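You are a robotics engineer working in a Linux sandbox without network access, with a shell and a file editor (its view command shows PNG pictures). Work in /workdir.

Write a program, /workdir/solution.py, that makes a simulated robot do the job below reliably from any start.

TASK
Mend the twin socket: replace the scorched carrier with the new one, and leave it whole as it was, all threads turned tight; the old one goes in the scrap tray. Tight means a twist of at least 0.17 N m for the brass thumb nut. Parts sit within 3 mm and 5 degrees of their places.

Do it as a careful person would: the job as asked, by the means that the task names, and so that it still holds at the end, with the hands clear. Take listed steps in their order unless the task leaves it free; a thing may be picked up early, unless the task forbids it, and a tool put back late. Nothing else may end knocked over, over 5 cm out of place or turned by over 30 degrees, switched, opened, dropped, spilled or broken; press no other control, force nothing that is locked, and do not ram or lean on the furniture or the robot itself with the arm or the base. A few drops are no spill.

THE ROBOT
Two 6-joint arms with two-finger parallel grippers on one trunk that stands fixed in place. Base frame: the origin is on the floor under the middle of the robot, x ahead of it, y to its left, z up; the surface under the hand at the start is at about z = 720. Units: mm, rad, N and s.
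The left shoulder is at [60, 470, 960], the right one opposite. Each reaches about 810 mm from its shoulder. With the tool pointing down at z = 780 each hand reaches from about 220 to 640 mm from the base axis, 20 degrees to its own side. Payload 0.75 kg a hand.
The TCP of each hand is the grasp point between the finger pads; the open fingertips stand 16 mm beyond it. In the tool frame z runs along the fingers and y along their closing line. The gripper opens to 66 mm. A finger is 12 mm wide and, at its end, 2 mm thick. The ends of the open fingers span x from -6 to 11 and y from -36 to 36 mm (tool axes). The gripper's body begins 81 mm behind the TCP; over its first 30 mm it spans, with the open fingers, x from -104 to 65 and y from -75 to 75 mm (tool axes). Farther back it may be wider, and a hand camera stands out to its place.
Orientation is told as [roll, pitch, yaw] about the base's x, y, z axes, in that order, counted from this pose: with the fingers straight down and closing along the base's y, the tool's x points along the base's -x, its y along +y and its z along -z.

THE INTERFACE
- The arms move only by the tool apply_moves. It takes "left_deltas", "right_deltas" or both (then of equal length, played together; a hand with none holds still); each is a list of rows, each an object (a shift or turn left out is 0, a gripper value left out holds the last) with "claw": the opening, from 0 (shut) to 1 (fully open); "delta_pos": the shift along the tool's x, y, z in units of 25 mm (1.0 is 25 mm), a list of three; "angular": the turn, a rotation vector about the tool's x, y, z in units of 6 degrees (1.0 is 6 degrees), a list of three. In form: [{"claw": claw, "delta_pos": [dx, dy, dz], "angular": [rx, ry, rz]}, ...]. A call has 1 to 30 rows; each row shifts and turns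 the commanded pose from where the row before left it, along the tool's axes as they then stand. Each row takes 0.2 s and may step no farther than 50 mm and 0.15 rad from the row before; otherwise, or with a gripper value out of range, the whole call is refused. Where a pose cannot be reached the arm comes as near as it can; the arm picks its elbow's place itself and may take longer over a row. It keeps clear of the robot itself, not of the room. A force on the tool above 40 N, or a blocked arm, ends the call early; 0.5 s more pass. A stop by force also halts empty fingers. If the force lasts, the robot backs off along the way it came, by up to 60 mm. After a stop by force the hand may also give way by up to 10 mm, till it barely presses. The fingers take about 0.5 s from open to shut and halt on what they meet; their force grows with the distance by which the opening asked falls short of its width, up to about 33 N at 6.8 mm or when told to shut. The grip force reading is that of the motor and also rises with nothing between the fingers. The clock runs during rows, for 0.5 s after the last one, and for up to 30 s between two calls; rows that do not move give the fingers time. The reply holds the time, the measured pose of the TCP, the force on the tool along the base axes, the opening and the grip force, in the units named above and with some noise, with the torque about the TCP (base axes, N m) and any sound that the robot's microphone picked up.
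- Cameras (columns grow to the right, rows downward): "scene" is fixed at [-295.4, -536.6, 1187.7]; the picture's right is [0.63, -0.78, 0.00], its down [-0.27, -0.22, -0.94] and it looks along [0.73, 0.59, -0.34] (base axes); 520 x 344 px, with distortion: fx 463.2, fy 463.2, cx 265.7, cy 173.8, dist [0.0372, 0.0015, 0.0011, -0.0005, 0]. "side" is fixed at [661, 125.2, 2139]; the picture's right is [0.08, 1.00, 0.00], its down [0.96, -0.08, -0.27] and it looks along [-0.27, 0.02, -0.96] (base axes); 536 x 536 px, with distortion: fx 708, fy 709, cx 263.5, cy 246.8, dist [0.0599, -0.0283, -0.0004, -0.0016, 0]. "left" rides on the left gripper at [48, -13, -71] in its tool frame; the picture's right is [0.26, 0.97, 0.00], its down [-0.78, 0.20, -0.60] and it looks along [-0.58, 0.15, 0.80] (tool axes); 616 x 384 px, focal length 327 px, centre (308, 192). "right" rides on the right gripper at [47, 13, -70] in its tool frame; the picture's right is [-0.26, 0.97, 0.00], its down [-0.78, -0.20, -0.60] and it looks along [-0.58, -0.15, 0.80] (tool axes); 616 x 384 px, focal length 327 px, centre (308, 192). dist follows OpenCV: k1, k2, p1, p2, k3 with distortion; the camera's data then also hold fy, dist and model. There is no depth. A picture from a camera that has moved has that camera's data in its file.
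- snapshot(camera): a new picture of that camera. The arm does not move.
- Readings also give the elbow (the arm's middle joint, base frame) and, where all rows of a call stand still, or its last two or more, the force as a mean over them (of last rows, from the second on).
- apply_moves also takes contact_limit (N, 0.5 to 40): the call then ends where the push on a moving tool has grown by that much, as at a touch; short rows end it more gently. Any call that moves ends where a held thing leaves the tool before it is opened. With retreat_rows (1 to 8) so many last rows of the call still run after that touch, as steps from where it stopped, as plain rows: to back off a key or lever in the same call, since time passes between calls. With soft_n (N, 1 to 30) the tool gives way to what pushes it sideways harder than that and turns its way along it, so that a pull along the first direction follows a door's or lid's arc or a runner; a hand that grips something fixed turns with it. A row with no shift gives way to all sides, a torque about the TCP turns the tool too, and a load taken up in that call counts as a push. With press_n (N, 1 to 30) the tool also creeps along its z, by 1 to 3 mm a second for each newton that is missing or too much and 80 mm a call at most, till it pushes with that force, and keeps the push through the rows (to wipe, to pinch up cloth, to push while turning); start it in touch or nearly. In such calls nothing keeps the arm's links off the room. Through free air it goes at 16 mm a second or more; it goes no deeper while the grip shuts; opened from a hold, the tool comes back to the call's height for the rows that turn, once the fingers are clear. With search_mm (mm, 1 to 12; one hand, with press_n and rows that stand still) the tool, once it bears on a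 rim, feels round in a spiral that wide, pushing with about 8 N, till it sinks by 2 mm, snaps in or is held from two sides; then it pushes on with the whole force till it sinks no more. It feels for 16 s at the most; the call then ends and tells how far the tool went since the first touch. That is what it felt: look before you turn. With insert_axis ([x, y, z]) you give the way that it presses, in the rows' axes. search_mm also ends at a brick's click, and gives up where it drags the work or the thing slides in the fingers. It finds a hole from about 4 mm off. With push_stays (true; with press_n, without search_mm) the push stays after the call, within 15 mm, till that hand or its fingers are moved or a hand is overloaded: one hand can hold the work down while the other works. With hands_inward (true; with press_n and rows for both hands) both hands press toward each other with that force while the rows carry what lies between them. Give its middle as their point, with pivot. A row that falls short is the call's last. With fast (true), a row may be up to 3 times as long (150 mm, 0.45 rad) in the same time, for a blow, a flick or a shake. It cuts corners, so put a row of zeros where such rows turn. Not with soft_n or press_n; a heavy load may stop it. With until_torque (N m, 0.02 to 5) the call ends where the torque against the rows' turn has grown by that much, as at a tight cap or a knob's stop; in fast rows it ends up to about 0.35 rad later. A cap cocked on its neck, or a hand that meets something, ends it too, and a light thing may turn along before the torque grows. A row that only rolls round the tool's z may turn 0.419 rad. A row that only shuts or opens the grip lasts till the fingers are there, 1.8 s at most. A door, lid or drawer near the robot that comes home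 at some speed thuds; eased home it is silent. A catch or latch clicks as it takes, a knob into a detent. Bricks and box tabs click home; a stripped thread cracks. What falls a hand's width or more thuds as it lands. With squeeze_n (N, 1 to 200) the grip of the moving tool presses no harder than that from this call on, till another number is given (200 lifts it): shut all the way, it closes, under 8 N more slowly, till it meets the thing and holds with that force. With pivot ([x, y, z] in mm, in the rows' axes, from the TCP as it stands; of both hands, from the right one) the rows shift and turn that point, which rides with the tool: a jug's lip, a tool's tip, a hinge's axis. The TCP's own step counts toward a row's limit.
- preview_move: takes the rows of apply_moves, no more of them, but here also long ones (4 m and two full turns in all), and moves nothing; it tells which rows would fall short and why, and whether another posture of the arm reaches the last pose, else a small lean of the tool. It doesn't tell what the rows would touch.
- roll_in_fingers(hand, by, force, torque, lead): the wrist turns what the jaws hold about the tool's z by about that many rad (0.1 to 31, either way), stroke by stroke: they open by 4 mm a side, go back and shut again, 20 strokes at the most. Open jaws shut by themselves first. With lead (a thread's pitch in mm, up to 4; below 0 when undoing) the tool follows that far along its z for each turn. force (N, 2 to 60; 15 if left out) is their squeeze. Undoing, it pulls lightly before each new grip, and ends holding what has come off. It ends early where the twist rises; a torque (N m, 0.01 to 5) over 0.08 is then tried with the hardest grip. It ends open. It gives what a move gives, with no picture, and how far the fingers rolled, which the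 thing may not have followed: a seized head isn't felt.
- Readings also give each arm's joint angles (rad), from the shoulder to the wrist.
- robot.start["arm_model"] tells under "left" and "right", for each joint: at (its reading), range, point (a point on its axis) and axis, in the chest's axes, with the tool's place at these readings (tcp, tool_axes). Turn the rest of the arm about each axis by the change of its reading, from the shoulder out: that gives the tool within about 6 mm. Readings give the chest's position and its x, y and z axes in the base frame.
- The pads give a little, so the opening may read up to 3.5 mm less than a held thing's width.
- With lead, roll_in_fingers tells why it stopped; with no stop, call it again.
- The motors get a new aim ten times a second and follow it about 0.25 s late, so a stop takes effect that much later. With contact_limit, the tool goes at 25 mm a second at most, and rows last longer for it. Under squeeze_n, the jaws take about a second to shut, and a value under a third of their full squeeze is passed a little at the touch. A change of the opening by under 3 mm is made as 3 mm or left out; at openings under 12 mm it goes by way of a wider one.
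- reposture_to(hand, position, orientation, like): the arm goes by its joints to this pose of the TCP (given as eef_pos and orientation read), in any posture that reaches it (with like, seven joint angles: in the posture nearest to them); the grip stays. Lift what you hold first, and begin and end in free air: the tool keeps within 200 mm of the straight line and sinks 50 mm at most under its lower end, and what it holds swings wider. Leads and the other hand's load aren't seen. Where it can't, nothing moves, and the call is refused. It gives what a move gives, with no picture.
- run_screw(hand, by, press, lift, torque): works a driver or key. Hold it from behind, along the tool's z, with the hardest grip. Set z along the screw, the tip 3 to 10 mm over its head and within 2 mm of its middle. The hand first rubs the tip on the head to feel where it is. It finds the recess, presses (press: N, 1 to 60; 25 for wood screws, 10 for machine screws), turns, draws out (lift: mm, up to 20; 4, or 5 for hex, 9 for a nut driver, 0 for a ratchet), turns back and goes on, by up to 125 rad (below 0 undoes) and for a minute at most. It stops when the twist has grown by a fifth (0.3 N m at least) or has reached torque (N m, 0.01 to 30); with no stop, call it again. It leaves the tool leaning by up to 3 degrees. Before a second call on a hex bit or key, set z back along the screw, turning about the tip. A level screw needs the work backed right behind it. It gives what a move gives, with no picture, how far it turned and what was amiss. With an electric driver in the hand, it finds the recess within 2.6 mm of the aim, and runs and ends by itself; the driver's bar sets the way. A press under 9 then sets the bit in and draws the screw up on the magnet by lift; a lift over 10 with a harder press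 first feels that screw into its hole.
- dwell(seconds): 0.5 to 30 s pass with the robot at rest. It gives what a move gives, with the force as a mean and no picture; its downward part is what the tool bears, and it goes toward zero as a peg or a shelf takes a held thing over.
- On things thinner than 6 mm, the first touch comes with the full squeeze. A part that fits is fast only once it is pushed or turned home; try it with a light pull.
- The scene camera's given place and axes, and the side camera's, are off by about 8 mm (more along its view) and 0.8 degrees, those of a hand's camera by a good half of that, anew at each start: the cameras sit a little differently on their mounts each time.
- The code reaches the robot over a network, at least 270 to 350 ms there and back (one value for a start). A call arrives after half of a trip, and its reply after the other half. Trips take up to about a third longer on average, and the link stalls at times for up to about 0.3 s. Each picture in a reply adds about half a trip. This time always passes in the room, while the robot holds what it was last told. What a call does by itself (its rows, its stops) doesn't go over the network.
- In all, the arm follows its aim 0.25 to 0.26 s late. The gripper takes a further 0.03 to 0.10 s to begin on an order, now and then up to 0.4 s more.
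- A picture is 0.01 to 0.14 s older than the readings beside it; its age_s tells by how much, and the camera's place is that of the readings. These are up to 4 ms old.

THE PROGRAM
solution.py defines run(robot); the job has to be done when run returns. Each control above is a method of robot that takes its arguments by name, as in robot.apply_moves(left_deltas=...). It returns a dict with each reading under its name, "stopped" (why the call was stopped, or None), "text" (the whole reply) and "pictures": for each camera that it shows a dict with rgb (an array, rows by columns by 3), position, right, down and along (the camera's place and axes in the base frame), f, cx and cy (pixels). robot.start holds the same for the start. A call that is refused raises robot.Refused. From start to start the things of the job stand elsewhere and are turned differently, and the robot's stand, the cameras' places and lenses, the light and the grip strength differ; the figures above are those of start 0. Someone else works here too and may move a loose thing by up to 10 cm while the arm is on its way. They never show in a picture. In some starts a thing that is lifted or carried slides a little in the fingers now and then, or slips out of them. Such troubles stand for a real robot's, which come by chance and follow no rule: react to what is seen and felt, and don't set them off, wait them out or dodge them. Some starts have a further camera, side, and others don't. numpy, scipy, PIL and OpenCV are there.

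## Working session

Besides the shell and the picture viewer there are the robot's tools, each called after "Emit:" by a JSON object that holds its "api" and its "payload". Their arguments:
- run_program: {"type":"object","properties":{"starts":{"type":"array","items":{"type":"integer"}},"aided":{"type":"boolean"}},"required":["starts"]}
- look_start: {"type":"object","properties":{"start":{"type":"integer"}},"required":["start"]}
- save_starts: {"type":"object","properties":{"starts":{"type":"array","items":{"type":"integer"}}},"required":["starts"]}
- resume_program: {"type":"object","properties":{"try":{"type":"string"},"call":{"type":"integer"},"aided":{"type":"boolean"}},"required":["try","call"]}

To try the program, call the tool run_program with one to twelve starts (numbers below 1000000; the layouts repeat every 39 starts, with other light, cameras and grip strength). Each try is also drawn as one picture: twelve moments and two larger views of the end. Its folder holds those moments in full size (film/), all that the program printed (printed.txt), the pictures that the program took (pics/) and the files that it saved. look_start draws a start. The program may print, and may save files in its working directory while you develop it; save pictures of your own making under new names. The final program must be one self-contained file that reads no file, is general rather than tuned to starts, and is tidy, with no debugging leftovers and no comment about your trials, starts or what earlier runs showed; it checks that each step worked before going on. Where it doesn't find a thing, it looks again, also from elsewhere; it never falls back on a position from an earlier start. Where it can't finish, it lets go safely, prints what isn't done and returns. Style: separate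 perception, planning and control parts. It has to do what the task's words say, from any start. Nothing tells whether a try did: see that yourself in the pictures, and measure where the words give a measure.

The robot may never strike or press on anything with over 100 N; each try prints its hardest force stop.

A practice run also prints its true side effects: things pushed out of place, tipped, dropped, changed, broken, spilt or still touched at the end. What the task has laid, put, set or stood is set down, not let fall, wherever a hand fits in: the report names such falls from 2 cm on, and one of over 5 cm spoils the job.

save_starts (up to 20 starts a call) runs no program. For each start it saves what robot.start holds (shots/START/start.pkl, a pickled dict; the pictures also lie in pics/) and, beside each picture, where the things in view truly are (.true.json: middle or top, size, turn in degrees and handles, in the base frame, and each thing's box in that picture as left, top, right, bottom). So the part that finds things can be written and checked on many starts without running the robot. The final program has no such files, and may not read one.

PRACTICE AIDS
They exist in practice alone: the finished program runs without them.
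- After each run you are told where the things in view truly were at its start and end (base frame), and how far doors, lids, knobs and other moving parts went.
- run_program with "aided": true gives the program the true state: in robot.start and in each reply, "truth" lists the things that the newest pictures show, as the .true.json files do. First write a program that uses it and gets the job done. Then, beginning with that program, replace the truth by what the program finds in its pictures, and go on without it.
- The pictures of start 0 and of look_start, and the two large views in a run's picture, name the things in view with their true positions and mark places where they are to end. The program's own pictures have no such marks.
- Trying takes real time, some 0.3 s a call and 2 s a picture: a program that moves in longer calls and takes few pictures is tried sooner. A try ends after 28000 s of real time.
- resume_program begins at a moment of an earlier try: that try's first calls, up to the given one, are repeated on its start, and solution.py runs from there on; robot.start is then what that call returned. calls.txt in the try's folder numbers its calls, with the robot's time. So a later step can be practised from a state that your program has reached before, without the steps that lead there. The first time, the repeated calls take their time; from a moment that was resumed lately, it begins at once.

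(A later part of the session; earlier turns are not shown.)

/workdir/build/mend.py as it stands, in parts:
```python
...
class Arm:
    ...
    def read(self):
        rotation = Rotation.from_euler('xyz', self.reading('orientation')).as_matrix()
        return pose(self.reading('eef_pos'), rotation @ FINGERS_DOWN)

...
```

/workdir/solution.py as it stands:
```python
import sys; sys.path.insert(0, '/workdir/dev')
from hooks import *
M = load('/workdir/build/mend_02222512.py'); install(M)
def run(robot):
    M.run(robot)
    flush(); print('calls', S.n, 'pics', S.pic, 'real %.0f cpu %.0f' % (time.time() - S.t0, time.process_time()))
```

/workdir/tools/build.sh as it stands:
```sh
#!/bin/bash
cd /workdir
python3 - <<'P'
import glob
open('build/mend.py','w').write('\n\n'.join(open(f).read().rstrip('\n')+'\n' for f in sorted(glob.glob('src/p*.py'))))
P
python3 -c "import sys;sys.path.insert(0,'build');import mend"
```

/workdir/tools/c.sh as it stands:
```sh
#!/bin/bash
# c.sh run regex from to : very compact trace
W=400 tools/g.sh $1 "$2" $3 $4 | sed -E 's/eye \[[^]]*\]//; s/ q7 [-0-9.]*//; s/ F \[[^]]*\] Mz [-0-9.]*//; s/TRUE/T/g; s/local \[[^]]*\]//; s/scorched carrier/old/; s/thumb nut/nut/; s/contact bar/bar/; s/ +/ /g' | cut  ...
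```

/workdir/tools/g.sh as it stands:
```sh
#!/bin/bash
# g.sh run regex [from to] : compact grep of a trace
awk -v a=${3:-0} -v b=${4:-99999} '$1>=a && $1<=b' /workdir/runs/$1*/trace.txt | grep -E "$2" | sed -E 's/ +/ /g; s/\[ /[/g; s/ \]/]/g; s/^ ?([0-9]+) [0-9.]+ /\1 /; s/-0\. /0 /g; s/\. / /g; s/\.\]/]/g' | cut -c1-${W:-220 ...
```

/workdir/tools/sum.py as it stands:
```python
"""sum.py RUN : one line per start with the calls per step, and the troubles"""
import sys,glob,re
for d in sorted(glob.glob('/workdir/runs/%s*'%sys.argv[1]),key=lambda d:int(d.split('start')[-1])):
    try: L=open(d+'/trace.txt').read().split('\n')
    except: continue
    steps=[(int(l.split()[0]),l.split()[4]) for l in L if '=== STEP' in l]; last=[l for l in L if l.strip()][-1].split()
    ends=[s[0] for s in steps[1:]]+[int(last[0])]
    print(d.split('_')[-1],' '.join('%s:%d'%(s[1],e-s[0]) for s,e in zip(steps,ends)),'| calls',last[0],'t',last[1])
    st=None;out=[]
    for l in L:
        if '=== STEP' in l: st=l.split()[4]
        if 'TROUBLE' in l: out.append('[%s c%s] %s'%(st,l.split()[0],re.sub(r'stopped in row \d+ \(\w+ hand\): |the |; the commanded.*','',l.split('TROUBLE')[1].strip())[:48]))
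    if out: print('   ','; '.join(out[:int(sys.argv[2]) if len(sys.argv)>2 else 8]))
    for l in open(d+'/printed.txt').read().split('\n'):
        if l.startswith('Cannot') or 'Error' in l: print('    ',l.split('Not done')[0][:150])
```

Emit:
{"api": "run_program", "payload": {"starts": [263,236,237,238,239,240,241,242,243,244,245,246], "aided": true}}

```text
start 263: the program ran to its end; ended at 1620 s after 907 calls; force stops 0; side effects: none; picture: runs/051_start263/film.png
truly, at the start (base frame, mm): socket block middle [223.0, 104.0, 757.0], turned -91.0 degrees; new carrier middle [317.0, 350.0, 734.0], turned -142.0 degrees; socket cover middle [223.0, 104.0, 760.0], turned -91.0 degrees; brass thumb nut middle [223.0, 164.0, 786.0], turned -91.0 degrees; brass thumb nut middle [222.0, 44.0, 786.0], turned -91.0 degrees; scrap tray top [336.0, -207.0, 724.0], turned -97.0 degrees; leaflet middle [611.0, 319.0, 853.0], turned -99.0 degrees; scrap tray middle [336.0, -207.0, 734.0], turned -97.0 degrees; clothes peg middle [310.0, -20.0, 725.0], turned -85.0 degrees; spares board middle [347.0, 311.0, 723.0], turned -85.0 degrees; cream plug of the power strip middle [585.0, -85.0, 743.0], turned -139.0 degrees; tape drawer middle [303.0, 281.0, 606.0], slid to 0.0 (shut 0.0, open 260.0)
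truly, at the end (base frame, mm): socket block middle [256.0, 108.0, 757.0], turned -88.0 degrees; new carrier middle [255.0, 108.0, 748.0], turned 92.0 degrees; socket cover middle [255.0, 109.0, 760.0], turned -87.0 degrees; contact bar middle [246.0, 107.0, 758.0], turned -88.0 degrees; contact bar middle [265.0, 108.0, 758.0], turned -88.0 degrees; brass thumb nut middle [253.0, 168.0, 786.0], turned 133.0 degrees; brass thumb nut middle [258.0, 48.0, 786.0], turned 60.0 degrees; scorched carrier middle [337.0, -208.0, 732.0], turned 62.0 degrees; scrap tray top [336.0, -207.0, 724.0], turned -97.0 degrees; spares board middle [347.0, 311.0, 723.0], turned -85.0 degrees; scrap tray middle [336.0, -207.0, 734.0], turned -97.0 degrees; leaflet middle [611.0, 319.0, 853.0], turned -99.0 degrees; tape drawer middle [303.0, 281.0, 606.0], slid to 0.0 (shut 0.0, open 260.0)
truly, parts that move: tape drawer slides from 0 (shut) to 260 (open) mm: 0 at the start, 0 to 0 on the way, 0 at the end; tool drawer slides from 0 (shut) to 260 (open) mm: 0 at the start, 0 to 0 on the way, 0 at the end
Trying again: the new carrier is not right in its seat.
Trying again: the cover was not where it had been.
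calls 907 pics 109 real 2059 cpu 80

start 236: the program ran to its end; ended at 1289 s after 723 calls; force stops 0; side effects: none; picture: runs/051_start236/film.png
truly, at the start (base frame, mm): socket block middle [423.0, 219.0, 757.0], turned -109.0 degrees; new carrier middle [345.0, 418.0, 734.0], turned 94.0 degrees; socket cover middle [423.0, 219.0, 760.0], turned -109.0 degrees; brass thumb nut middle [442.0, 275.0, 786.0], turned -109.0 degrees; brass thumb nut middle [403.0, 162.0, 786.0], turned -109.0 degrees; scrap tray top [332.0, -83.0, 724.0], turned -82.0 degrees; scrap tray middle [332.0, -83.0, 734.0], turned -82.0 degrees; clothes peg middle [310.0, 130.0, 725.0], turned -85.0 degrees; spares board middle [333.0, 447.0, 723.0], turned -65.0 degrees; leaflet middle [640.0, 522.0, 853.0], turned -92.0 degrees; cream plug of the power strip middle [585.0, 65.0, 743.0], turned -139.0 degrees; tape drawer middle [303.0, 431.0, 606.0], slid to 0.0 (shut 0.0, open 260.0)
truly, at the end (base frame, mm): socket block middle [422.0, 215.0, 757.0], turned -109.0 degrees; new carrier middle [421.0, 214.0, 748.0], turned 71.0 degrees; socket cover middle [422.0, 215.0, 760.0], turned -109.0 degrees; contact bar middle [412.0, 217.0, 758.0], turned -109.0 degrees; contact bar middle [430.0, 210.0, 758.0], turned -109.0 degrees; brass thumb nut middle [441.0, 271.0, 786.0], turned 124.0 degrees; brass thumb nut middle [402.0, 158.0, 786.0], turned 115.0 degrees; scorched carrier middle [328.0, -84.0, 732.0], turned 99.0 degrees; scrap tray top [332.0, -83.0, 724.0], turned -82.0 degrees; spares board middle [333.0, 447.0, 723.0], turned -65.0 degrees; tape drawer middle [303.0, 431.0, 606.0], slid to 0.0 (shut 0.0, open 260.0); clothes peg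 middle [310.0, 130.0, 725.0], turned -85.0 degrees; leaflet middle [640.0, 522.0, 853.0], turned -92.0 degrees; scrap tray middle [332.0, -83.0, 734.0], turned -82.0 degrees
truly, parts that move: tape drawer slides from 0 (shut) to 260 (open) mm: 0 at the start, 0 to 0 on the way, 0 at the end; tool drawer slides from 0 (shut) to 260 (open) mm: 0 at the start, 0 to 0 on the way, 0 at the end
calls 723 pics 87 real 1693 cpu 62

start 237: the program ran to its end; ended at 1420 s after 781 calls; force stops 0; side effects: none; picture: runs/051_start237/film.png
truly, at the start (base frame, mm): socket block middle [526.0, 327.0, 757.0], turned -85.0 degrees; new carrier middle [327.0, 463.0, 734.0], turned -143.0 degrees; socket cover middle [526.0, 327.0, 760.0], turned -85.0 degrees; brass thumb nut middle [520.0, 386.0, 786.0], turned -85.0 degrees; brass thumb nut middle [531.0, 267.0, 786.0], turned -85.0 degrees; scrap tray top [446.0, -87.0, 724.0], turned -121.0 degrees; clothes peg middle [410.0, 80.0, 725.0], turned -85.0 degrees; spares board middle [340.0, 421.0, 723.0], turned -105.0 degrees; scrap tray middle [446.0, -87.0, 734.0], turned -121.0 degrees; tape drawer middle [403.0, 381.0, 606.0], slid to 0.0 (shut 0.0, open 260.0); cream plug of the power strip middle [685.0, 15.0, 743.0], turned -139.0 degrees; tool drawer middle [403.0, -156.0, 606.0], slid to 0.0 (shut 0.0, open 260.0); leaflet middle [720.0, 444.0, 853.0], turned -92.0 degrees
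truly, at the end (base frame, mm): socket block middle [528.0, 325.0, 757.0], turned -86.0 degrees; new carrier middle [527.0, 324.0, 748.0], turned 94.0 degrees; socket cover middle [528.0, 324.0, 760.0], turned -86.0 degrees; contact bar middle [518.0, 323.0, 758.0], turned -87.0 degrees; brass thumb nut middle [524.0, 385.0, 786.0], turned -73.0 degrees; brass thumb nut middle [532.0, 265.0, 786.0], turned -69.0 degrees; scorched carrier middle [446.0, -92.0, 732.0], turned -140.0 degrees; spares board middle [340.0, 421.0, 723.0], turned -105.0 degrees; tape drawer middle [403.0, 381.0, 606.0], slid to 0.0 (shut 0.0, open 260.0)
truly, parts that move: tape drawer slides from 0 (shut) to 260 (open) mm: 0 at the start, 0 to 0 on the way, 0 at the end; tool drawer slides from 0 (shut) to 260 (open) mm: 0 at the start, 0 to 0 on the way, 0 at the end
Trying again: stopped in row 9 (left hand): the held thing left the tool; the commanded pose is now the measured one.
Trying again: the contact bar has slipped out.
Trying again: stopped in row 7 (left hand): the held thing left the tool; the commanded pose is now the measured one.
Trying again: the cover has slipped out.
calls 781 pics 94 real 1762 cpu 73

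start 238: the program ran to its end; ended at 1526 s after 853 calls; force stops 0; side effects: none; picture: runs/051_start238/film.png
truly, at the start (base frame, mm): socket block middle [463.0, -90.0, 757.0], turned -87.0 degrees; new carrier middle [301.0, 349.0, 734.0], turned -102.0 degrees; socket cover middle [463.0, -90.0, 760.0], turned -87.0 degrees; brass thumb nut middle [460.0, -30.0, 786.0], turned -87.0 degrees; brass thumb nut middle [467.0, -150.0, 786.0], turned -87.0 degrees; scrap tray top [265.0, -197.0, 724.0], turned -56.0 degrees; scrap tray middle [265.0, -197.0, 734.0], turned -56.0 degrees; cream plug of the power strip middle [585.0, -35.0, 743.0], turned -139.0 degrees; spares board middle [329.0, 334.0, 723.0], turned -84.0 degrees; white power strip middle [740.0, -283.0, 740.0], turned -82.0 degrees; grey and orange lead of the power strip middle [745.0, -219.0, 732.0]
truly, at the end (base frame, mm): socket block middle [468.0, -95.0, 757.0], turned -85.0 degrees; new carrier middle [469.0, -95.0, 748.0], turned -85.0 degrees; socket cover middle [469.0, -96.0, 760.0], turned -85.0 degrees; contact bar middle [459.0, -96.0, 758.0], turned -85.0 degrees; contact bar middle [478.0, -95.0, 758.0], turned -85.0 degrees; brass thumb nut middle [463.0, -36.0, 786.0], turned 17.0 degrees; brass thumb nut middle [474.0, -155.0, 786.0], turned -117.0 degrees; scorched carrier middle [268.0, -199.0, 732.0], turned -36.0 degrees; scrap tray top [265.0, -197.0, 724.0], turned -56.0 degrees; spares board middle [329.0, 334.0, 723.0], turned -84.0 degrees; scrap tray middle [265.0, -197.0, 734.0], turned -56.0 degrees; tape drawer middle [303.0, 331.0, 606.0], slid to 0.0 (shut 0.0, open 260.0); leaflet middle [667.0, 417.0, 853.0], turned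 -104.0 degrees
truly, parts that move: tape drawer slides from 0 (shut) to 260 (open) mm: 0 at the start, 0 to 0 on the way, 0 at the end; tool drawer slides from 0 (shut) to 260 (open) mm: 0 at the start, 0 to 0 on the way, 0 at the end
calls 853 pics 97 real 1906 cpu 73

start 239: the program ran to its end; ended at 1645 s after 913 calls; force stops 0; side effects: none; picture: runs/051_start239/film.png
truly, at the start (base frame, mm): socket block middle [451.0, -31.0, 757.0], turned -84.0 degrees; new carrier middle [277.0, 343.0, 734.0], turned -162.0 degrees; socket cover middle [451.0, -31.0, 760.0], turned -84.0 degrees; brass thumb nut middle [446.0, 29.0, 786.0], turned -84.0 degrees; brass thumb nut middle [457.0, -91.0, 786.0], turned -84.0 degrees; scrap tray top [385.0, -321.0, 724.0], turned -95.0 degrees; scrap tray middle [385.0, -321.0, 734.0], turned -95.0 degrees; cream plug of the power strip middle [635.0, -135.0, 743.0], turned -139.0 degrees; clothes peg middle [360.0, -70.0, 725.0], turned -85.0 degrees; spares board middle [305.0, 318.0, 723.0], turned -100.0 degrees; grey and orange lead of the power strip middle [795.0, -319.0, 732.0]; white power strip middle [790.0, -383.0, 740.0], turned -82.0 degrees
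truly, at the end (base frame, mm): socket block middle [457.0, -25.0, 757.0], turned -89.0 degrees; new carrier middle [457.0, -25.0, 748.0], turned -89.0 degrees; socket cover middle [457.0, -26.0, 760.0], turned -89.0 degrees; contact bar middle [447.0, -25.0, 758.0], turned -89.0 degrees; contact bar middle [466.0, -25.0, 758.0], turned -89.0 degrees; brass thumb nut middle [456.0, 35.0, 786.0], turned -141.0 degrees; brass thumb nut middle [458.0, -85.0, 786.0], turned 179.0 degrees; scorched carrier middle [389.0, -318.0, 732.0], turned 65.0 degrees; scrap tray top [385.0, -321.0, 724.0], turned -95.0 degrees; spares board middle [305.0, 318.0, 723.0], turned -100.0 degrees; scrap tray middle [385.0, -321.0, 734.0], turned -95.0 degrees; leaflet middle [592.0, 312.0, 853.0], turned -98.0 degrees; clothes peg middle [360.0, -70.0, 725.0], turned -85.0 degrees
truly, parts that move: tool drawer slides from 0 (shut) to 260 (open) mm: 0 at the start, 0 to 0 on the way, 0 at the end; tape drawer slides from 0 (shut) to 260 (open) mm: 0 at the start, 0 to 0 on the way, 0 at the end
calls 913 pics 99 real 2035 cpu 73

start 240: the program ran to its end; ended at 1623 s after 871 calls; force stops 0; side effects: none; picture: runs/051_start240/film.png
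truly, at the start (base frame, mm): socket block middle [433.0, 10.0, 757.0], turned -86.0 degrees; new carrier middle [262.0, 376.0, 732.0], turned -87.0 degrees; socket cover middle [433.0, 10.0, 760.0], turned -86.0 degrees; contact bar middle [423.0, 10.0, 758.0], turned -86.0 degrees; contact bar middle [442.0, 11.0, 758.0], turned -86.0 degrees; brass thumb nut middle [429.0, 70.0, 786.0], turned -86.0 degrees; brass thumb nut middle [437.0, -50.0, 786.0], turned -86.0 degrees; scrap tray top [262.0, -153.0, 724.0], turned -68.0 degrees; clothes peg middle [310.0, 30.0, 725.0], turned -85.0 degrees; scrap tray middle [262.0, -153.0, 734.0], turned -68.0 degrees; spares board middle [326.0, 345.0, 723.0], turned -89.0 degrees; cream plug of the power strip middle [585.0, -35.0, 743.0], turned -139.0 degrees; leaflet middle [563.0, 381.0, 853.0], turned -106.0 degrees; tool drawer middle [303.0, -206.0, 606.0], slid to 0.0 (shut 0.0, open 260.0)
truly, at the end (base frame, mm): socket block middle [439.0, 9.0, 757.0], turned -85.0 degrees; new carrier middle [439.0, 9.0, 748.0], turned 95.0 degrees; socket cover middle [439.0, 9.0, 760.0], turned -85.0 degrees; contact bar middle [430.0, 7.0, 758.0], turned -85.0 degrees; contact bar middle [449.0, 9.0, 758.0], turned -85.0 degrees; brass thumb nut middle [434.0, 69.0, 786.0], turned 136.0 degrees; brass thumb nut middle [444.0, -51.0, 786.0], turned -165.0 degrees; scorched carrier middle [261.0, -149.0, 732.0], turned -158.0 degrees; scrap tray top [262.0, -153.0, 724.0], turned -68.0 degrees; spares board middle [327.0, 345.0, 723.0], turned -89.0 degrees; leaflet middle [563.0, 381.0, 853.0], turned -106.0 degrees; scrap tray middle [262.0, -153.0, 734.0], turned -68.0 degrees
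truly, parts that move: tool drawer slides from 0 (shut) to 260 (open) mm: 0 at the start, 0 to 0 on the way, 0 at the end; tape drawer slides from 0 (shut) to 260 (open) mm: 0 at the start, 0 to 0 on the way, 0 at the end
Trying again: the fingers did not get round the new carrier.
calls 871 pics 92 real 2059 cpu 67

start 241: the program ran to its end; ended at 1671 s after 909 calls; force stops 0; side effects: none; picture: runs/051_start241/film.png
truly, at the start (base frame, mm): socket block middle [381.0, 194.0, 757.0], turned -73.0 degrees; new carrier middle [344.0, 386.0, 734.0], turned -21.0 degrees; socket cover middle [381.0, 194.0, 760.0], turned -73.0 degrees; contact bar middle [372.0, 191.0, 758.0], turned -73.0 degrees; contact bar middle [390.0, 197.0, 758.0], turned -73.0 degrees; brass thumb nut middle [364.0, 252.0, 786.0], turned -73.0 degrees; brass thumb nut middle [398.0, 137.0, 786.0], turned -73.0 degrees; scrap tray top [413.0, -138.0, 724.0], turned -72.0 degrees; spares board middle [392.0, 383.0, 723.0], turned -92.0 degrees; leaflet middle [625.0, 345.0, 853.0], turned -93.0 degrees; clothes peg middle [410.0, 30.0, 725.0], turned -85.0 degrees; scrap tray middle [413.0, -138.0, 734.0], turned -72.0 degrees; tape drawer middle [403.0, 331.0, 606.0], slid to 0.0 (shut 0.0, open 260.0)
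truly, at the end (base frame, mm): socket block middle [395.0, 179.0, 757.0], turned -71.0 degrees; new carrier middle [395.0, 179.0, 748.0], turned 108.0 degrees; socket cover middle [395.0, 180.0, 760.0], turned -72.0 degrees; contact bar middle [386.0, 176.0, 758.0], turned -72.0 degrees; contact bar middle [404.0, 182.0, 758.0], turned -72.0 degrees; brass thumb nut middle [376.0, 236.0, 786.0], turned 102.0 degrees; brass thumb nut middle [414.0, 122.0, 786.0], turned 156.0 degrees; scorched carrier middle [409.0, -136.0, 732.0], turned 128.0 degrees; scrap tray top [412.0, -138.0, 724.0], turned -72.0 degrees; spares board middle [392.0, 383.0, 723.0], turned -92.0 degrees; leaflet middle [625.0, 345.0, 853.0], turned -93.0 degrees; scrap tray middle [412.0, -138.0, 734.0], turned -72.0 degrees; tape drawer middle [403.0, 331.0, 606.0], slid to 0.0 (shut 0.0, open 260.0)
truly, parts that move: tape drawer slides from 0 (shut) to 260 (open) mm: 0 at the start, 0 to 0 on the way, 0 at the end; tool drawer slides from 0 (shut) to 260 (open) mm: 0 at the start, 0 to 0 on the way, 0 at the end
calls 909 pics 96 real 2109 cpu 74

start 242: the program ran to its end; ended at 1276 s after 724 calls; force stops 0; side effects: none; picture: runs/051_start242/film.png
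truly, at the start (base frame, mm): socket block middle [475.0, 188.0, 757.0], turned -84.0 degrees; new carrier middle [362.0, 444.0, 734.0], turned -105.0 degrees; socket cover middle [475.0, 188.0, 760.0], turned -84.0 degrees; contact bar middle [466.0, 187.0, 758.0], turned -84.0 degrees; brass thumb nut middle [469.0, 247.0, 786.0], turned -84.0 degrees; brass thumb nut middle [481.0, 128.0, 786.0], turned -84.0 degrees; scrap tray top [384.0, -44.0, 724.0], turned -125.0 degrees; clothes peg middle [360.0, 130.0, 725.0], turned -85.0 degrees; scrap tray middle [384.0, -44.0, 734.0], turned -125.0 degrees; spares board middle [300.0, 465.0, 723.0], turned -65.0 degrees; leaflet middle [686.0, 464.0, 853.0], turned -95.0 degrees; cream plug of the power strip middle [635.0, 65.0, 743.0], turned -139.0 degrees
truly, at the end (base frame, mm): socket block middle [483.0, 181.0, 757.0], turned -85.0 degrees; new carrier middle [483.0, 181.0, 748.0], turned 95.0 degrees; socket cover middle [483.0, 182.0, 760.0], turned -85.0 degrees; contact bar middle [473.0, 180.0, 758.0], turned -86.0 degrees; contact bar middle [492.0, 181.0, 758.0], turned -85.0 degrees; brass thumb nut middle [478.0, 241.0, 786.0], turned -166.0 degrees; brass thumb nut middle [489.0, 121.0, 786.0], turned -121.0 degrees; scorched carrier middle [384.0, -45.0, 732.0], turned -125.0 degrees; scrap tray top [384.0, -44.0, 724.0], turned -125.0 degrees; spares board middle [300.0, 465.0, 723.0], turned -65.0 degrees; clothes peg middle [360.0, 130.0, 725.0], turned -85.0 degrees; leaflet middle [686.0, 464.0, 853.0], turned -95.0 degrees
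truly, parts that move: tape drawer slides from 0 (shut) to 260 (open) mm: 0 at the start, 0 to 0 on the way, 0 at the end
calls 724 pics 88 real 1624 cpu 64

start 243: the program ran to its end; ended at 1582 s after 889 calls; force stops 0; side effects: none; picture: runs/051_start243/film.png
truly, at the start (base frame, mm): socket block middle [467.0, 342.0, 757.0], turned -91.0 degrees; new carrier middle [294.0, 327.0, 734.0], turned 136.0 degrees; socket cover middle [467.0, 342.0, 760.0], turned -91.0 degrees; brass thumb nut middle [468.0, 402.0, 786.0], turned -91.0 degrees; brass thumb nut middle [466.0, 282.0, 786.0], turned -91.0 degrees; scrap tray top [300.0, -197.0, 724.0], turned -100.0 degrees; clothes peg middle [360.0, 30.0, 725.0], turned -85.0 degrees; scrap tray middle [300.0, -197.0, 734.0], turned -100.0 degrees; spares board middle [345.0, 318.0, 723.0], turned -89.0 degrees; cream plug of the power strip middle [635.0, -35.0, 743.0], turned -139.0 degrees; tool drawer middle [353.0, -206.0, 606.0], slid to 0.0 (shut 0.0, open 260.0); leaflet middle [682.0, 375.0, 853.0], turned -105.0 degrees; tape drawer middle [353.0, 331.0, 606.0], slid to 0.0 (shut 0.0, open 260.0)
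truly, at the end (base frame, mm): socket block middle [481.0, 344.0, 757.0], turned -93.0 degrees; new carrier middle [481.0, 343.0, 748.0], turned 88.0 degrees; socket cover middle [482.0, 345.0, 760.0], turned -92.0 degrees; contact bar middle [472.0, 344.0, 758.0], turned -92.0 degrees; contact bar middle [491.0, 343.0, 758.0], turned -92.0 degrees; brass thumb nut middle [484.0, 404.0, 786.0], turned 169.0 degrees; brass thumb nut middle [479.0, 284.0, 786.0], turned 150.0 degrees; scorched carrier middle [304.0, -198.0, 732.0], turned -120.0 degrees; scrap tray top [301.0, -197.0, 724.0], turned -100.0 degrees; spares board middle [346.0, 319.0, 723.0], turned -90.0 degrees; scrap tray middle [301.0, -197.0, 734.0], turned -100.0 degrees; tape drawer middle [353.0, 331.0, 606.0], slid to 0.0 (shut 0.0, open 260.0); leaflet middle [682.0, 375.0, 853.0], turned -105.0 degrees
truly, parts that move: tool drawer slides from 0 (shut) to 260 (open) mm: 0 at the start, 0 to 0 on the way, 0 at the end; tape drawer slides from 0 (shut) to 260 (open) mm: 0 at the start, 0 to 0 on the way, 0 at the end
Trying again: the new carrier is not right in its seat.
Trying again: the new carrier is not right in its seat.
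calls 889 pics 103 real 2026 cpu 76

start 244: the program ran to its end; ended at 1343 s after 720 calls; force stops 0; side effects: none; picture: runs/051_start244/film.png
truly, at the start (base frame, mm): socket block middle [470.0, 225.0, 757.0], turned -88.0 degrees; new carrier middle [306.0, 362.0, 734.0], turned -167.0 degrees; socket cover middle [470.0, 225.0, 760.0], turned -88.0 degrees; contact bar middle [460.0, 224.0, 758.0], turned -88.0 degrees; contact bar middle [479.0, 225.0, 758.0], turned -88.0 degrees; brass thumb nut middle [467.0, 284.0, 786.0], turned -88.0 degrees; brass thumb nut middle [472.0, 165.0, 786.0], turned -88.0 degrees; scrap tray top [324.0, -79.0, 724.0], turned -119.0 degrees; scrap tray middle [324.0, -79.0, 734.0], turned -119.0 degrees; clothes peg middle [310.0, 80.0, 725.0], turned -85.0 degrees; leaflet middle [640.0, 490.0, 853.0], turned -90.0 degrees; spares board middle [299.0, 399.0, 723.0], turned -87.0 degrees; cream plug of the power strip middle [585.0, 15.0, 743.0], turned -139.0 degrees
truly, at the end (base frame, mm): socket block middle [475.0, 215.0, 757.0], turned -90.0 degrees; new carrier middle [476.0, 214.0, 748.0], turned 90.0 degrees; socket cover middle [476.0, 215.0, 760.0], turned -90.0 degrees; contact bar middle [466.0, 214.0, 758.0], turned -90.0 degrees; contact bar middle [485.0, 214.0, 758.0], turned -90.0 degrees; brass thumb nut middle [475.0, 275.0, 786.0], turned 148.0 degrees; brass thumb nut middle [476.0, 155.0, 786.0], turned -165.0 degrees; scorched carrier middle [327.0, -83.0, 732.0], turned 80.0 degrees; scrap tray top [324.0, -79.0, 724.0], turned -119.0 degrees; spares board middle [299.0, 399.0, 723.0], turned -87.0 degrees; leaflet middle [640.0, 490.0, 853.0], turned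 -90.0 degrees; clothes peg middle [310.0, 80.0, 725.0], turned -85.0 degrees; scrap tray middle [324.0, -79.0, 734.0], turned -119.0 degrees
truly, parts that move: tool drawer slides from 0 (shut) to 260 (open) mm: 0 at the start, 0 to 0 on the way, 0 at the end; tape drawer slides from 0 (shut) to 260 (open) mm: 0 at the start, 0 to 0 on the way, 0 at the end
calls 720 pics 88 real 1761 cpu 66

start 245: the program ran to its end; ended at 1430 s after 780 calls; force stops 0; side effects: none; picture: runs/051_start245/film.png
truly, at the start (base frame, mm): socket block middle [425.0, 185.0, 757.0], turned -82.0 degrees; new carrier middle [337.0, 458.0, 734.0], turned 24.0 degrees; socket cover middle [425.0, 185.0, 760.0], turned -82.0 degrees; brass thumb nut middle [416.0, 244.0, 786.0], turned -82.0 degrees; brass thumb nut middle [434.0, 126.0, 786.0], turned -82.0 degrees; scrap tray top [301.0, -95.0, 724.0], turned -68.0 degrees; scrap tray middle [301.0, -95.0, 734.0], turned -68.0 degrees; clothes peg middle [310.0, 80.0, 725.0], turned -85.0 degrees; cream plug of the power strip middle [585.0, 15.0, 743.0], turned -139.0 degrees; leaflet middle [637.0, 481.0, 853.0], turned -92.0 degrees; spares board middle [284.0, 434.0, 723.0], turned -124.0 degrees; tool drawer middle [303.0, -156.0, 606.0], slid to 0.0 (shut 0.0, open 260.0)
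truly, at the end (base frame, mm): socket block middle [422.0, 179.0, 757.0], turned -82.0 degrees; new carrier middle [422.0, 179.0, 748.0], turned -81.0 degrees; socket cover middle [422.0, 180.0, 760.0], turned -82.0 degrees; contact bar middle [412.0, 178.0, 758.0], turned -81.0 degrees; contact bar middle [431.0, 181.0, 758.0], turned -81.0 degrees; brass thumb nut middle [413.0, 239.0, 786.0], turned 63.0 degrees; brass thumb nut middle [431.0, 120.0, 786.0], turned -130.0 degrees; scorched carrier middle [311.0, -92.0, 732.0], turned 92.0 degrees; scrap tray top [301.0, -94.0, 724.0], turned -68.0 degrees; spares board middle [284.0, 434.0, 723.0], turned -124.0 degrees; leaflet middle [637.0, 481.0, 853.0], turned -92.0 degrees; scrap tray middle [301.0, -94.0, 734.0], turned -68.0 degrees; clothes peg middle [311.0, 81.0, 725.0], turned -84.0 degrees
truly, parts that move: tool drawer slides from 0 (shut) to 260 (open) mm: 0 at the start, 0 to 0 on the way, 0 at the end; tape drawer slides from 0 (shut) to 260 (open) mm: 0 at the start, 0 to 0 on the way, 0 at the end
calls 780 pics 89 real 1863 cpu 65

start 246: the program ran to its end; ended at 1836 s after 1032 calls; force stops 0; side effects: none; picture: runs/051_start246/film.png
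truly, at the start (base frame, mm): socket block middle [404.0, 238.0, 757.0], turned -93.0 degrees; new carrier middle [379.0, 404.0, 732.0], turned -67.0 degrees; socket cover middle [404.0, 238.0, 760.0], turned -93.0 degrees; brass thumb nut middle [407.0, 298.0, 786.0], turned -93.0 degrees; brass thumb nut middle [400.0, 178.0, 786.0], turned -93.0 degrees; scrap tray top [416.0, -98.0, 724.0], turned -65.0 degrees; scrap tray middle [416.0, -98.0, 734.0], turned -65.0 degrees; clothes peg middle [410.0, 80.0, 725.0], turned -85.0 degrees; spares board middle [440.0, 433.0, 723.0], turned -76.0 degrees; leaflet middle [694.0, 455.0, 853.0], turned -106.0 degrees; tool drawer middle [403.0, -156.0, 606.0], slid to 0.0 (shut 0.0, open 260.0); cream plug of the power strip middle [685.0, 15.0, 743.0], turned -139.0 degrees
truly, at the end (base frame, mm): socket block middle [417.0, 222.0, 757.0], turned -92.0 degrees; new carrier middle [418.0, 222.0, 748.0], turned 88.0 degrees; socket cover middle [417.0, 223.0, 760.0], turned -92.0 degrees; contact bar middle [408.0, 221.0, 758.0], turned -92.0 degrees; contact bar middle [427.0, 221.0, 758.0], turned -92.0 degrees; brass thumb nut middle [419.0, 282.0, 786.0], turned -171.0 degrees; brass thumb nut middle [416.0, 162.0, 786.0], turned 130.0 degrees; scorched carrier middle [419.0, -100.0, 732.0], turned -45.0 degrees; scrap tray top [416.0, -98.0, 724.0], turned -65.0 degrees; spares board middle [440.0, 433.0, 723.0], turned -76.0 degrees; scrap tray middle [416.0, -98.0, 734.0], turned -65.0 degrees; leaflet middle [694.0, 455.0, 853.0], turned -106.0 degrees
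truly, parts that move: tool drawer slides from 0 (shut) to 260 (open) mm: 0 at the start, 0 to 0 on the way, 0 at the end; tape drawer slides from 0 (shut) to 260 (open) mm: 0 at the start, 0 to 0 on the way, 0 at the end
Trying again: the contact bar is not right in its seat.
Trying again: the fingers did not get round the scorched carrier.
Trying again: the fingers did not get round the scorched carrier.
calls 1032 pics 125 real 2159 cpu 91
```

```bash
cd /workdir; python3 tools/sum.py 051 5 | grep -B1 '\[' | grep -v '^--' | cut -c1-230; W=150 tools/c.sh 051_start237 "measure.*bar" | grep " 758\]" | tail -2; echo; W=175 tools/c.sh 051_start263 "STEP (1|2|13|14) |>slide|plan socket|plan grasp" | sed -n '1,7p;/STEP 13/,$p'; echo; head -3 tools/tw.py | cut -c1-200; python3 tools/tw.py 051 | cut -c1-160 | tail -26
```

```text
start237 0:31 1:0 2:78 3:85 4:34 5:36 6:41 7:42 8:53 9:41 10:72 11:144 12:120 13:0 14:2 15:2 | calls 781 t 1419.8
    [8 c361] held thing left tool; [8 c366] contact bar has slipped out; [10 c460] held thing left tool; [10 c463] cover has slipped out
start240 0:30 1:0 2:91 3:90 4:31 5:36 6:71 7:36 8:40 9:39 10:132 11:134 12:137 13:0 14:2 15:2 | calls 871 t 1623.3
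    [6 c303] fingers did not get round new carrier
start243 0:31 1:0 2:92 3:91 4:29 5:32 6:126 7:42 8:45 9:40 10:52 11:168 12:137 13:0 14:2 15:2 | calls 889 t 1581.9
    [6 c324] new carrier is not right in its seat; [6 c360] new carrier is not right in its seat
start246 0:31 1:0 2:87 3:87 4:29 5:31 6:45 7:37 8:94 9:263 10:57 11:139 12:128 13:0 14:2 15:2 | calls 1032 t 1835.8
    [8 c403] contact bar is not right in its seat; [9 c529] fingers did not get round scorched carrier; [9 c594] fingers did not get round scorched carrier
start263 0:30 1:38 2:81 3:88 4:29 5:29 6:101 7:41 8:42 9:36 10:57 11:176 12:134 13:21 14:2 15:2 | calls 907 t 1619.5
    [6 c358] new carrier is not right in its seat; [10 c522] cover was not where it had been
347 measure bar ok 0.77/95 d [0.1 -0.1 0 0.5 -0.3 -0.7] T [535, 326, 758] y-85 t0 err [0.4 -8.8 0.1] 0.6
400 measure bar ok 0.82/102 d [0.1 0 -0.1 0.5 -0.2 -0.1] T [516, 324, 758] y-85 t0 err [0.1 -8.2 0] 0.2

30 === STEP 1 call 30 real 106 cpu 18
30 >slide_near
30 plan socket_shift [47 17.1 0] 
30 >slide cover [264 122.9 720.1]
30 plan grasp (1079.49,left,[1.9 0 38.3]) lean 10
30 >slide nut [264 122.9 720.1]
30 plan grasp (0.40,left,[0 0 21]) lean 0
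882 === STEP 13 call 882 real 2015 cpu 79
882 >slide_back
882 >slide cover [220.4 102.2 720.1]
882 plan grasp (1078.15,right,[-4.3 0 36]) lean 23
882 >slide cover [235.6 106.2 720.1]
882 plan grasp (1026.74,left,[0 0 37.2]) lean 0
882 >slide cover [250.9 110.2 720.1]
882 plan grasp (3.60,left,[0 0 37.2]) lean 0
903 === STEP 14 call 903 real 2053 cpu 80

exec(open('tools/ld.py').read())
import re
for d in sorted(glob.glob('runs/%s*'%sys.argv[1])):
42 11 33 33 50 | n 3 nut 2 1
42 12 -4 5 4 9 10 7 7 11 9 7 3 9 | n 24 nut 45 0
42 12 15 24 37 34 | n 4 nut 11 1
43 11 4 11 -4 8 9 13 1 10 0 8 9 10 | n 24 nut 46 0
43 11 -1 -2 7 2 -3 9 6 -1 7 -1 -4 1 | n 24 nut 45 0
43 11 3 28 38 44 | n 4 nut 13 1
43 12 12 8 11 0 7 10 8 -6 5 8 9 7 | n 24 nut 45 0
43 12 7 1 9 11 14 25 34 36 | n 8 nut 24 1
44 11 5 8 7 11 12 6 16 10 4 7 3 7 | n 24 nut 45 0
44 11 32 39 | n 2 nut 2 1
44 12 0 0 4 2 3 10 13 5 10 7 5 2 | n 24 nut 45 0
44 12 5 26 31 45 | n 4 nut 13 1
45 11 8 0 8 0 7 -1 0 0 4 1 3 -2 | n 24 nut 45 0
45 11 0 -2 2 2 -1 -2 2 2 2 4 7 6 | n 24 nut 45 0
45 11 26 34 31 41 | n 4 nut 8 1
45 12 3 5 3 3 3 2 6 9 12 5 5 19 | n 24 nut 44 0
45 12 28 30 38 38 | n 4 nut 5 1
46 11 1 -2 -2 1 1 -3 -3 1 -3 3 3 2 | n 24 nut 46 0
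46 11 5 11 12 9 17 25 24 43 37 | n 9 nut 16 1
46 12 2 9 10 8 6 11 9 6 4 6 9 1 | n 24 nut 46 0
46 12 6 20 35 32 46 | n 5 nut 16 1
63 11 1 2 3 4 5 10 7 8 7 0 3 7 | n 24 nut 45 0
63 11 1 3 8 6 2 2 13 4 2 5 7 4 | n 24 nut 46 0
63 11 1 12 34 31 35 49 | n 6 nut 15 1
63 12 11 17 14 10 12 16 11 14 15 13 13 20 | n 27 nut 40 0
63 12 30 34 40 | n 3 nut 4 1
```

```bash
cd /workdir && tools/build.sh; cp build/mend.py solution.py; wc -l solution.py; python3 -c "import ast;ast.parse(open('solution.py').read());print('ok')"; grep -n "open(\|import \|truth" solution.py | head -30; ls; ls runs 2>/dev/null | tail -5
```

```text
2067 solution.py
ok
6:import itertools
7:from contextlib import contextmanager, suppress
8:from functools import partial
10:import cv2
11:import numpy as np
12:from scipy.ndimage import map_coordinates
13:from scipy.spatial.transform import Rotation
build
dev
pics
runs
shots
solution.py
src
start0
summ.txt
tools
051_start243
051_start244
051_start245
051_start246
051_start263
```

```bash
cd /workdir && W=170 tools/c.sh 051_start246 "." 440 720 | grep -v "apply_moves\|snapshot" | head -40; head -c 3000 runs/051_start246/printed.txt | head -5; grep -n -i "did not\|not right\|Cannot" runs/051_start246/printed.txt | head -20
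```

```text
440 rise 24 l at [394.7 234.7 797.1] w 14.3 
441 look 61 l at [394.7 234.7 797.1] w 14.3
441 track socket ok 0.70/351 d [0.3 0.8 0 0 0 0.3] T [409, 227, 757] y-91 t0 err [-5.4 6.2 -0] 0.6
441 >check_seated left View bar ..
441 measure bar ok 0.76/102 d [-0.3 -0.2 -0.2 0.3 0.9 0] T [401, 227, 758] y-91 t0 err [-6.6 6.2 -0.5] 0.0
441 === STEP 9 call 441 real 1047 cpu 52
441 >scrap
441 >fetch old scrap tray [.]
441 >stand_up old
441 plan grasp (37.02,right,[-5.5 0 19.4]) lean 30
441 plan grasp (1.55,left,[1.5 0 20.6]) lean 8
441 >park old [.]
441 plan grasp (1.55,left,[1.5 0 20.6]) lean 8
441 >reach_for left old [1.5 0 20.6]
442 rise 40 l at [395.2 234.5 837.9] w 14.3 
446 travel 5 h 837 left [0.7 1.4 0.3] posture [553.4 1.1 2.3] l at [457.3 70.6 788.3] w 14.3
447 grip 56.0 l at [457.7 71.6 787.3] w 55.8
448 look 62 l at [457.7 71.6 787.3] w 55.8
448 track old ok 0.73/225 d [0.1 0.2 0 0 0 -0.3] T [461, 63, 728] y-91 t0 err [-3.2 7.6 0.5] -0.2
454 settle 5 left [-0.5 0.4 -0.2 -0.5 6.1 -1.8]
455 look 63 l at [458.2 71.7 758.8] w 55.8
455 track old ok 0.71/218 d [0 -0.1 0 0 0 0] T [461, 63, 728] y-91 t0 err [-3.1 7.6 0.5] -0.2
458 lower 3 left [0.3 0.8 0.5 -0.7 -1.8 5.1] l at [458.1 72.9 741.1] w 55.8 
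464 settle 6 left [0.5 -0.2 -0.4 4.2 -4.3 2.9]
464 >lift left old
465 grip 0 l at [456.6 72.9 741] w 41.7
466 rise 12 l at [455.7 73 750.5] w 41.7 T [459, 64, 739] y-91 t0 err [-3.4 6.8 -1] -0.5
467 look 64 l at [455.7 73 750.5] w 41.7
467 measure old ok 0.70/197 d [0.4 0.5 1.3 -0.4 0.5 -0.2] T [459, 64, 739] y-91 t0 err [-4 7.2 0.3] -0.7
467 plan parking [456 60 720] 
468 rise 15 l at [454.1 74.3 762.6] w 41.7 T [458, 65, 750] y-91 t1 err [-4.7 7.6 1.4] -0.8
470 travel 3 h 765 left [1.8 -1.2 0.7] posture [560.5 1.1 2.3] l at [454.9 62.9 759] w 41.7
471 look 65 l at [454.9 62.9 759] w 41.7
471 measure old ok 0.68/197 d [-0.3 0.2 0 -0.2 0.1 -0.2] T [458, 54, 747] y-91 t1 err [-3.5 6.9 0.8] -0.7
471 >set_down left [456 60 720]
471 >require_reach left [456.3 62.1 739.7]
473 settle 1 left [0.1 -1.7 -1.1 -7.3 -3.3 0.3]
476 lower 3 left [1.5 -0.5 0.8 -6.1 -5.5 4.2] l at [457.8 61.5 740.5] w 41.7 T [461, 52, 728] y-91 t0 err [-3.4 7.4 1.3] -0.5
476 >let_go left
478 grip 57.0 l at [457.8 60.7 740.8] w 56.6
Trying again: the contact bar is not right in its seat.
Trying again: the fingers did not get round the scorched carrier.
Trying again: the fingers did not get round the scorched carrier.
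calls 1032 pics 125 real 2159 cpu 91
1:Trying again: the contact bar is not right in its seat.
2:Trying again: the fingers did not get round the scorched carrier.
3:Trying again: the fingers did not get round the scorched carrier.
```

```bash
cd /workdir && cat tools/c.sh; cat tools/pv.py | head -40; wc -l src/*
```

```text
#!/bin/bash
# c.sh run regex from to : very compact trace
W=400 tools/g.sh $1 "$2" $3 $4 | sed -E 's/eye \[[^]]*\]//; s/ q7 [-0-9.]*//; s/ F \[[^]]*\] Mz [-0-9.]*//; s/TRUE/T/g; s/local \[[^]]*\]//; s/scorched carrier/old/; s/thumb nut/nut/; s/contact bar/bar/; s/ +/ /g' | cut -c1-${W:-140}
"""pv.py run "indices" cols scale : montage of the program's own pictures (by order) -> /tmp/m.png"""
import sys, glob, cv2, numpy as np, os
fs = sorted(glob.glob('/workdir/runs/%s*/pics/*.png' % sys.argv[1]), key=lambda f: (int(os.path.basename(f).split('_')[0]), f))
if len(sys.argv) < 3: print(len(fs), ' '.join('%d:%s' % (i, os.path.basename(f)[:-4].replace('_left','l').replace('_right','r')) for i, f in enumerate(fs))); sys.exit()
idx = []
for w in sys.argv[2].split():
    idx += list(range(int(w.split(':')[0]), int(w.split(':')[1]) + 1)) if ':' in w else [int(w)]
cols, sc = int(sys.argv[3]), float(sys.argv[4]); ims = []
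for i in idx:
    im = cv2.resize(cv2.imread(fs[i]), (int(616 * sc), int(384 * sc)), interpolation=cv2.INTER_AREA)
    cv2.putText(im, '%d %s' % (i, os.path.basename(fs[i])[:-4]), (3, 14), 0, .45, (0, 255, 255), 1); ims.append(im)
while len(ims) % cols: ims.append(ims[0] * 0)
cv2.imwrite(sys.argv[5] if len(sys.argv) > 5 else '/tmp/m.png', np.vstack([np.hstack(ims[i:i + cols]) for i in range(0, len(ims), cols)]))
   108 src/p0_geometry.py
   292 src/p1_tracker.py
   455 src/p2_scene.py
   358 src/p3_planning.py
   239 src/p4_control.py
   610 src/p5_job.py
  2062 total
```

```bash
cd /workdir && cmp build/mend.py solution.py && echo same && cp solution.py /tmp/mend_052.py && head -20 solution.py && tail -30 solution.py
```

```text
same
"""Mends the twin socket: swaps the scorched carrier for the new one and closes the socket again.

The program has five parts: geometry, perception, planning, control and the job itself.
Lengths are in mm, angles in rad, and poses are 4 x 4 matrices.
"""
import itertools
from contextlib import contextmanager, suppress
from functools import partial

import cv2
import numpy as np
from scipy.ndimage import map_coordinates
from scipy.spatial.transform import Rotation

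# ======================================================================================
# Geometry
# ======================================================================================

TABLE = 720.
FINGERTIP = 17.
                if attempt:
                    self.recover()
                return step()
            except (Trouble, ValueError, cv2.error) as trouble:
                print(f'Trying again: {trouble}.')
        raise DeadEnd('it did not work after several tries')

    def clear_hand(self, arm):
        self.recover()
        if arm.held is not None:
            self.park(arm.held)
        self.withdraw(arm)

    def finish(self):
        """Puts down whatever a hand still holds, and draws both hands back."""
        for arm in self.arms:
            with suppress(DeadEnd):
                self.carry_out(partial(self.clear_hand, arm))


def run(robot):
    job = Job(robot)
    steps = job.steps()
    for index, (name, step) in enumerate(steps):
        try:
            job.carry_out(step)
        except DeadEnd as reason:
            print(f'Cannot {name}: {reason}. Not done: ' + '; '.join(name for name, _ in steps[index:]))
            break
    job.finish()
```

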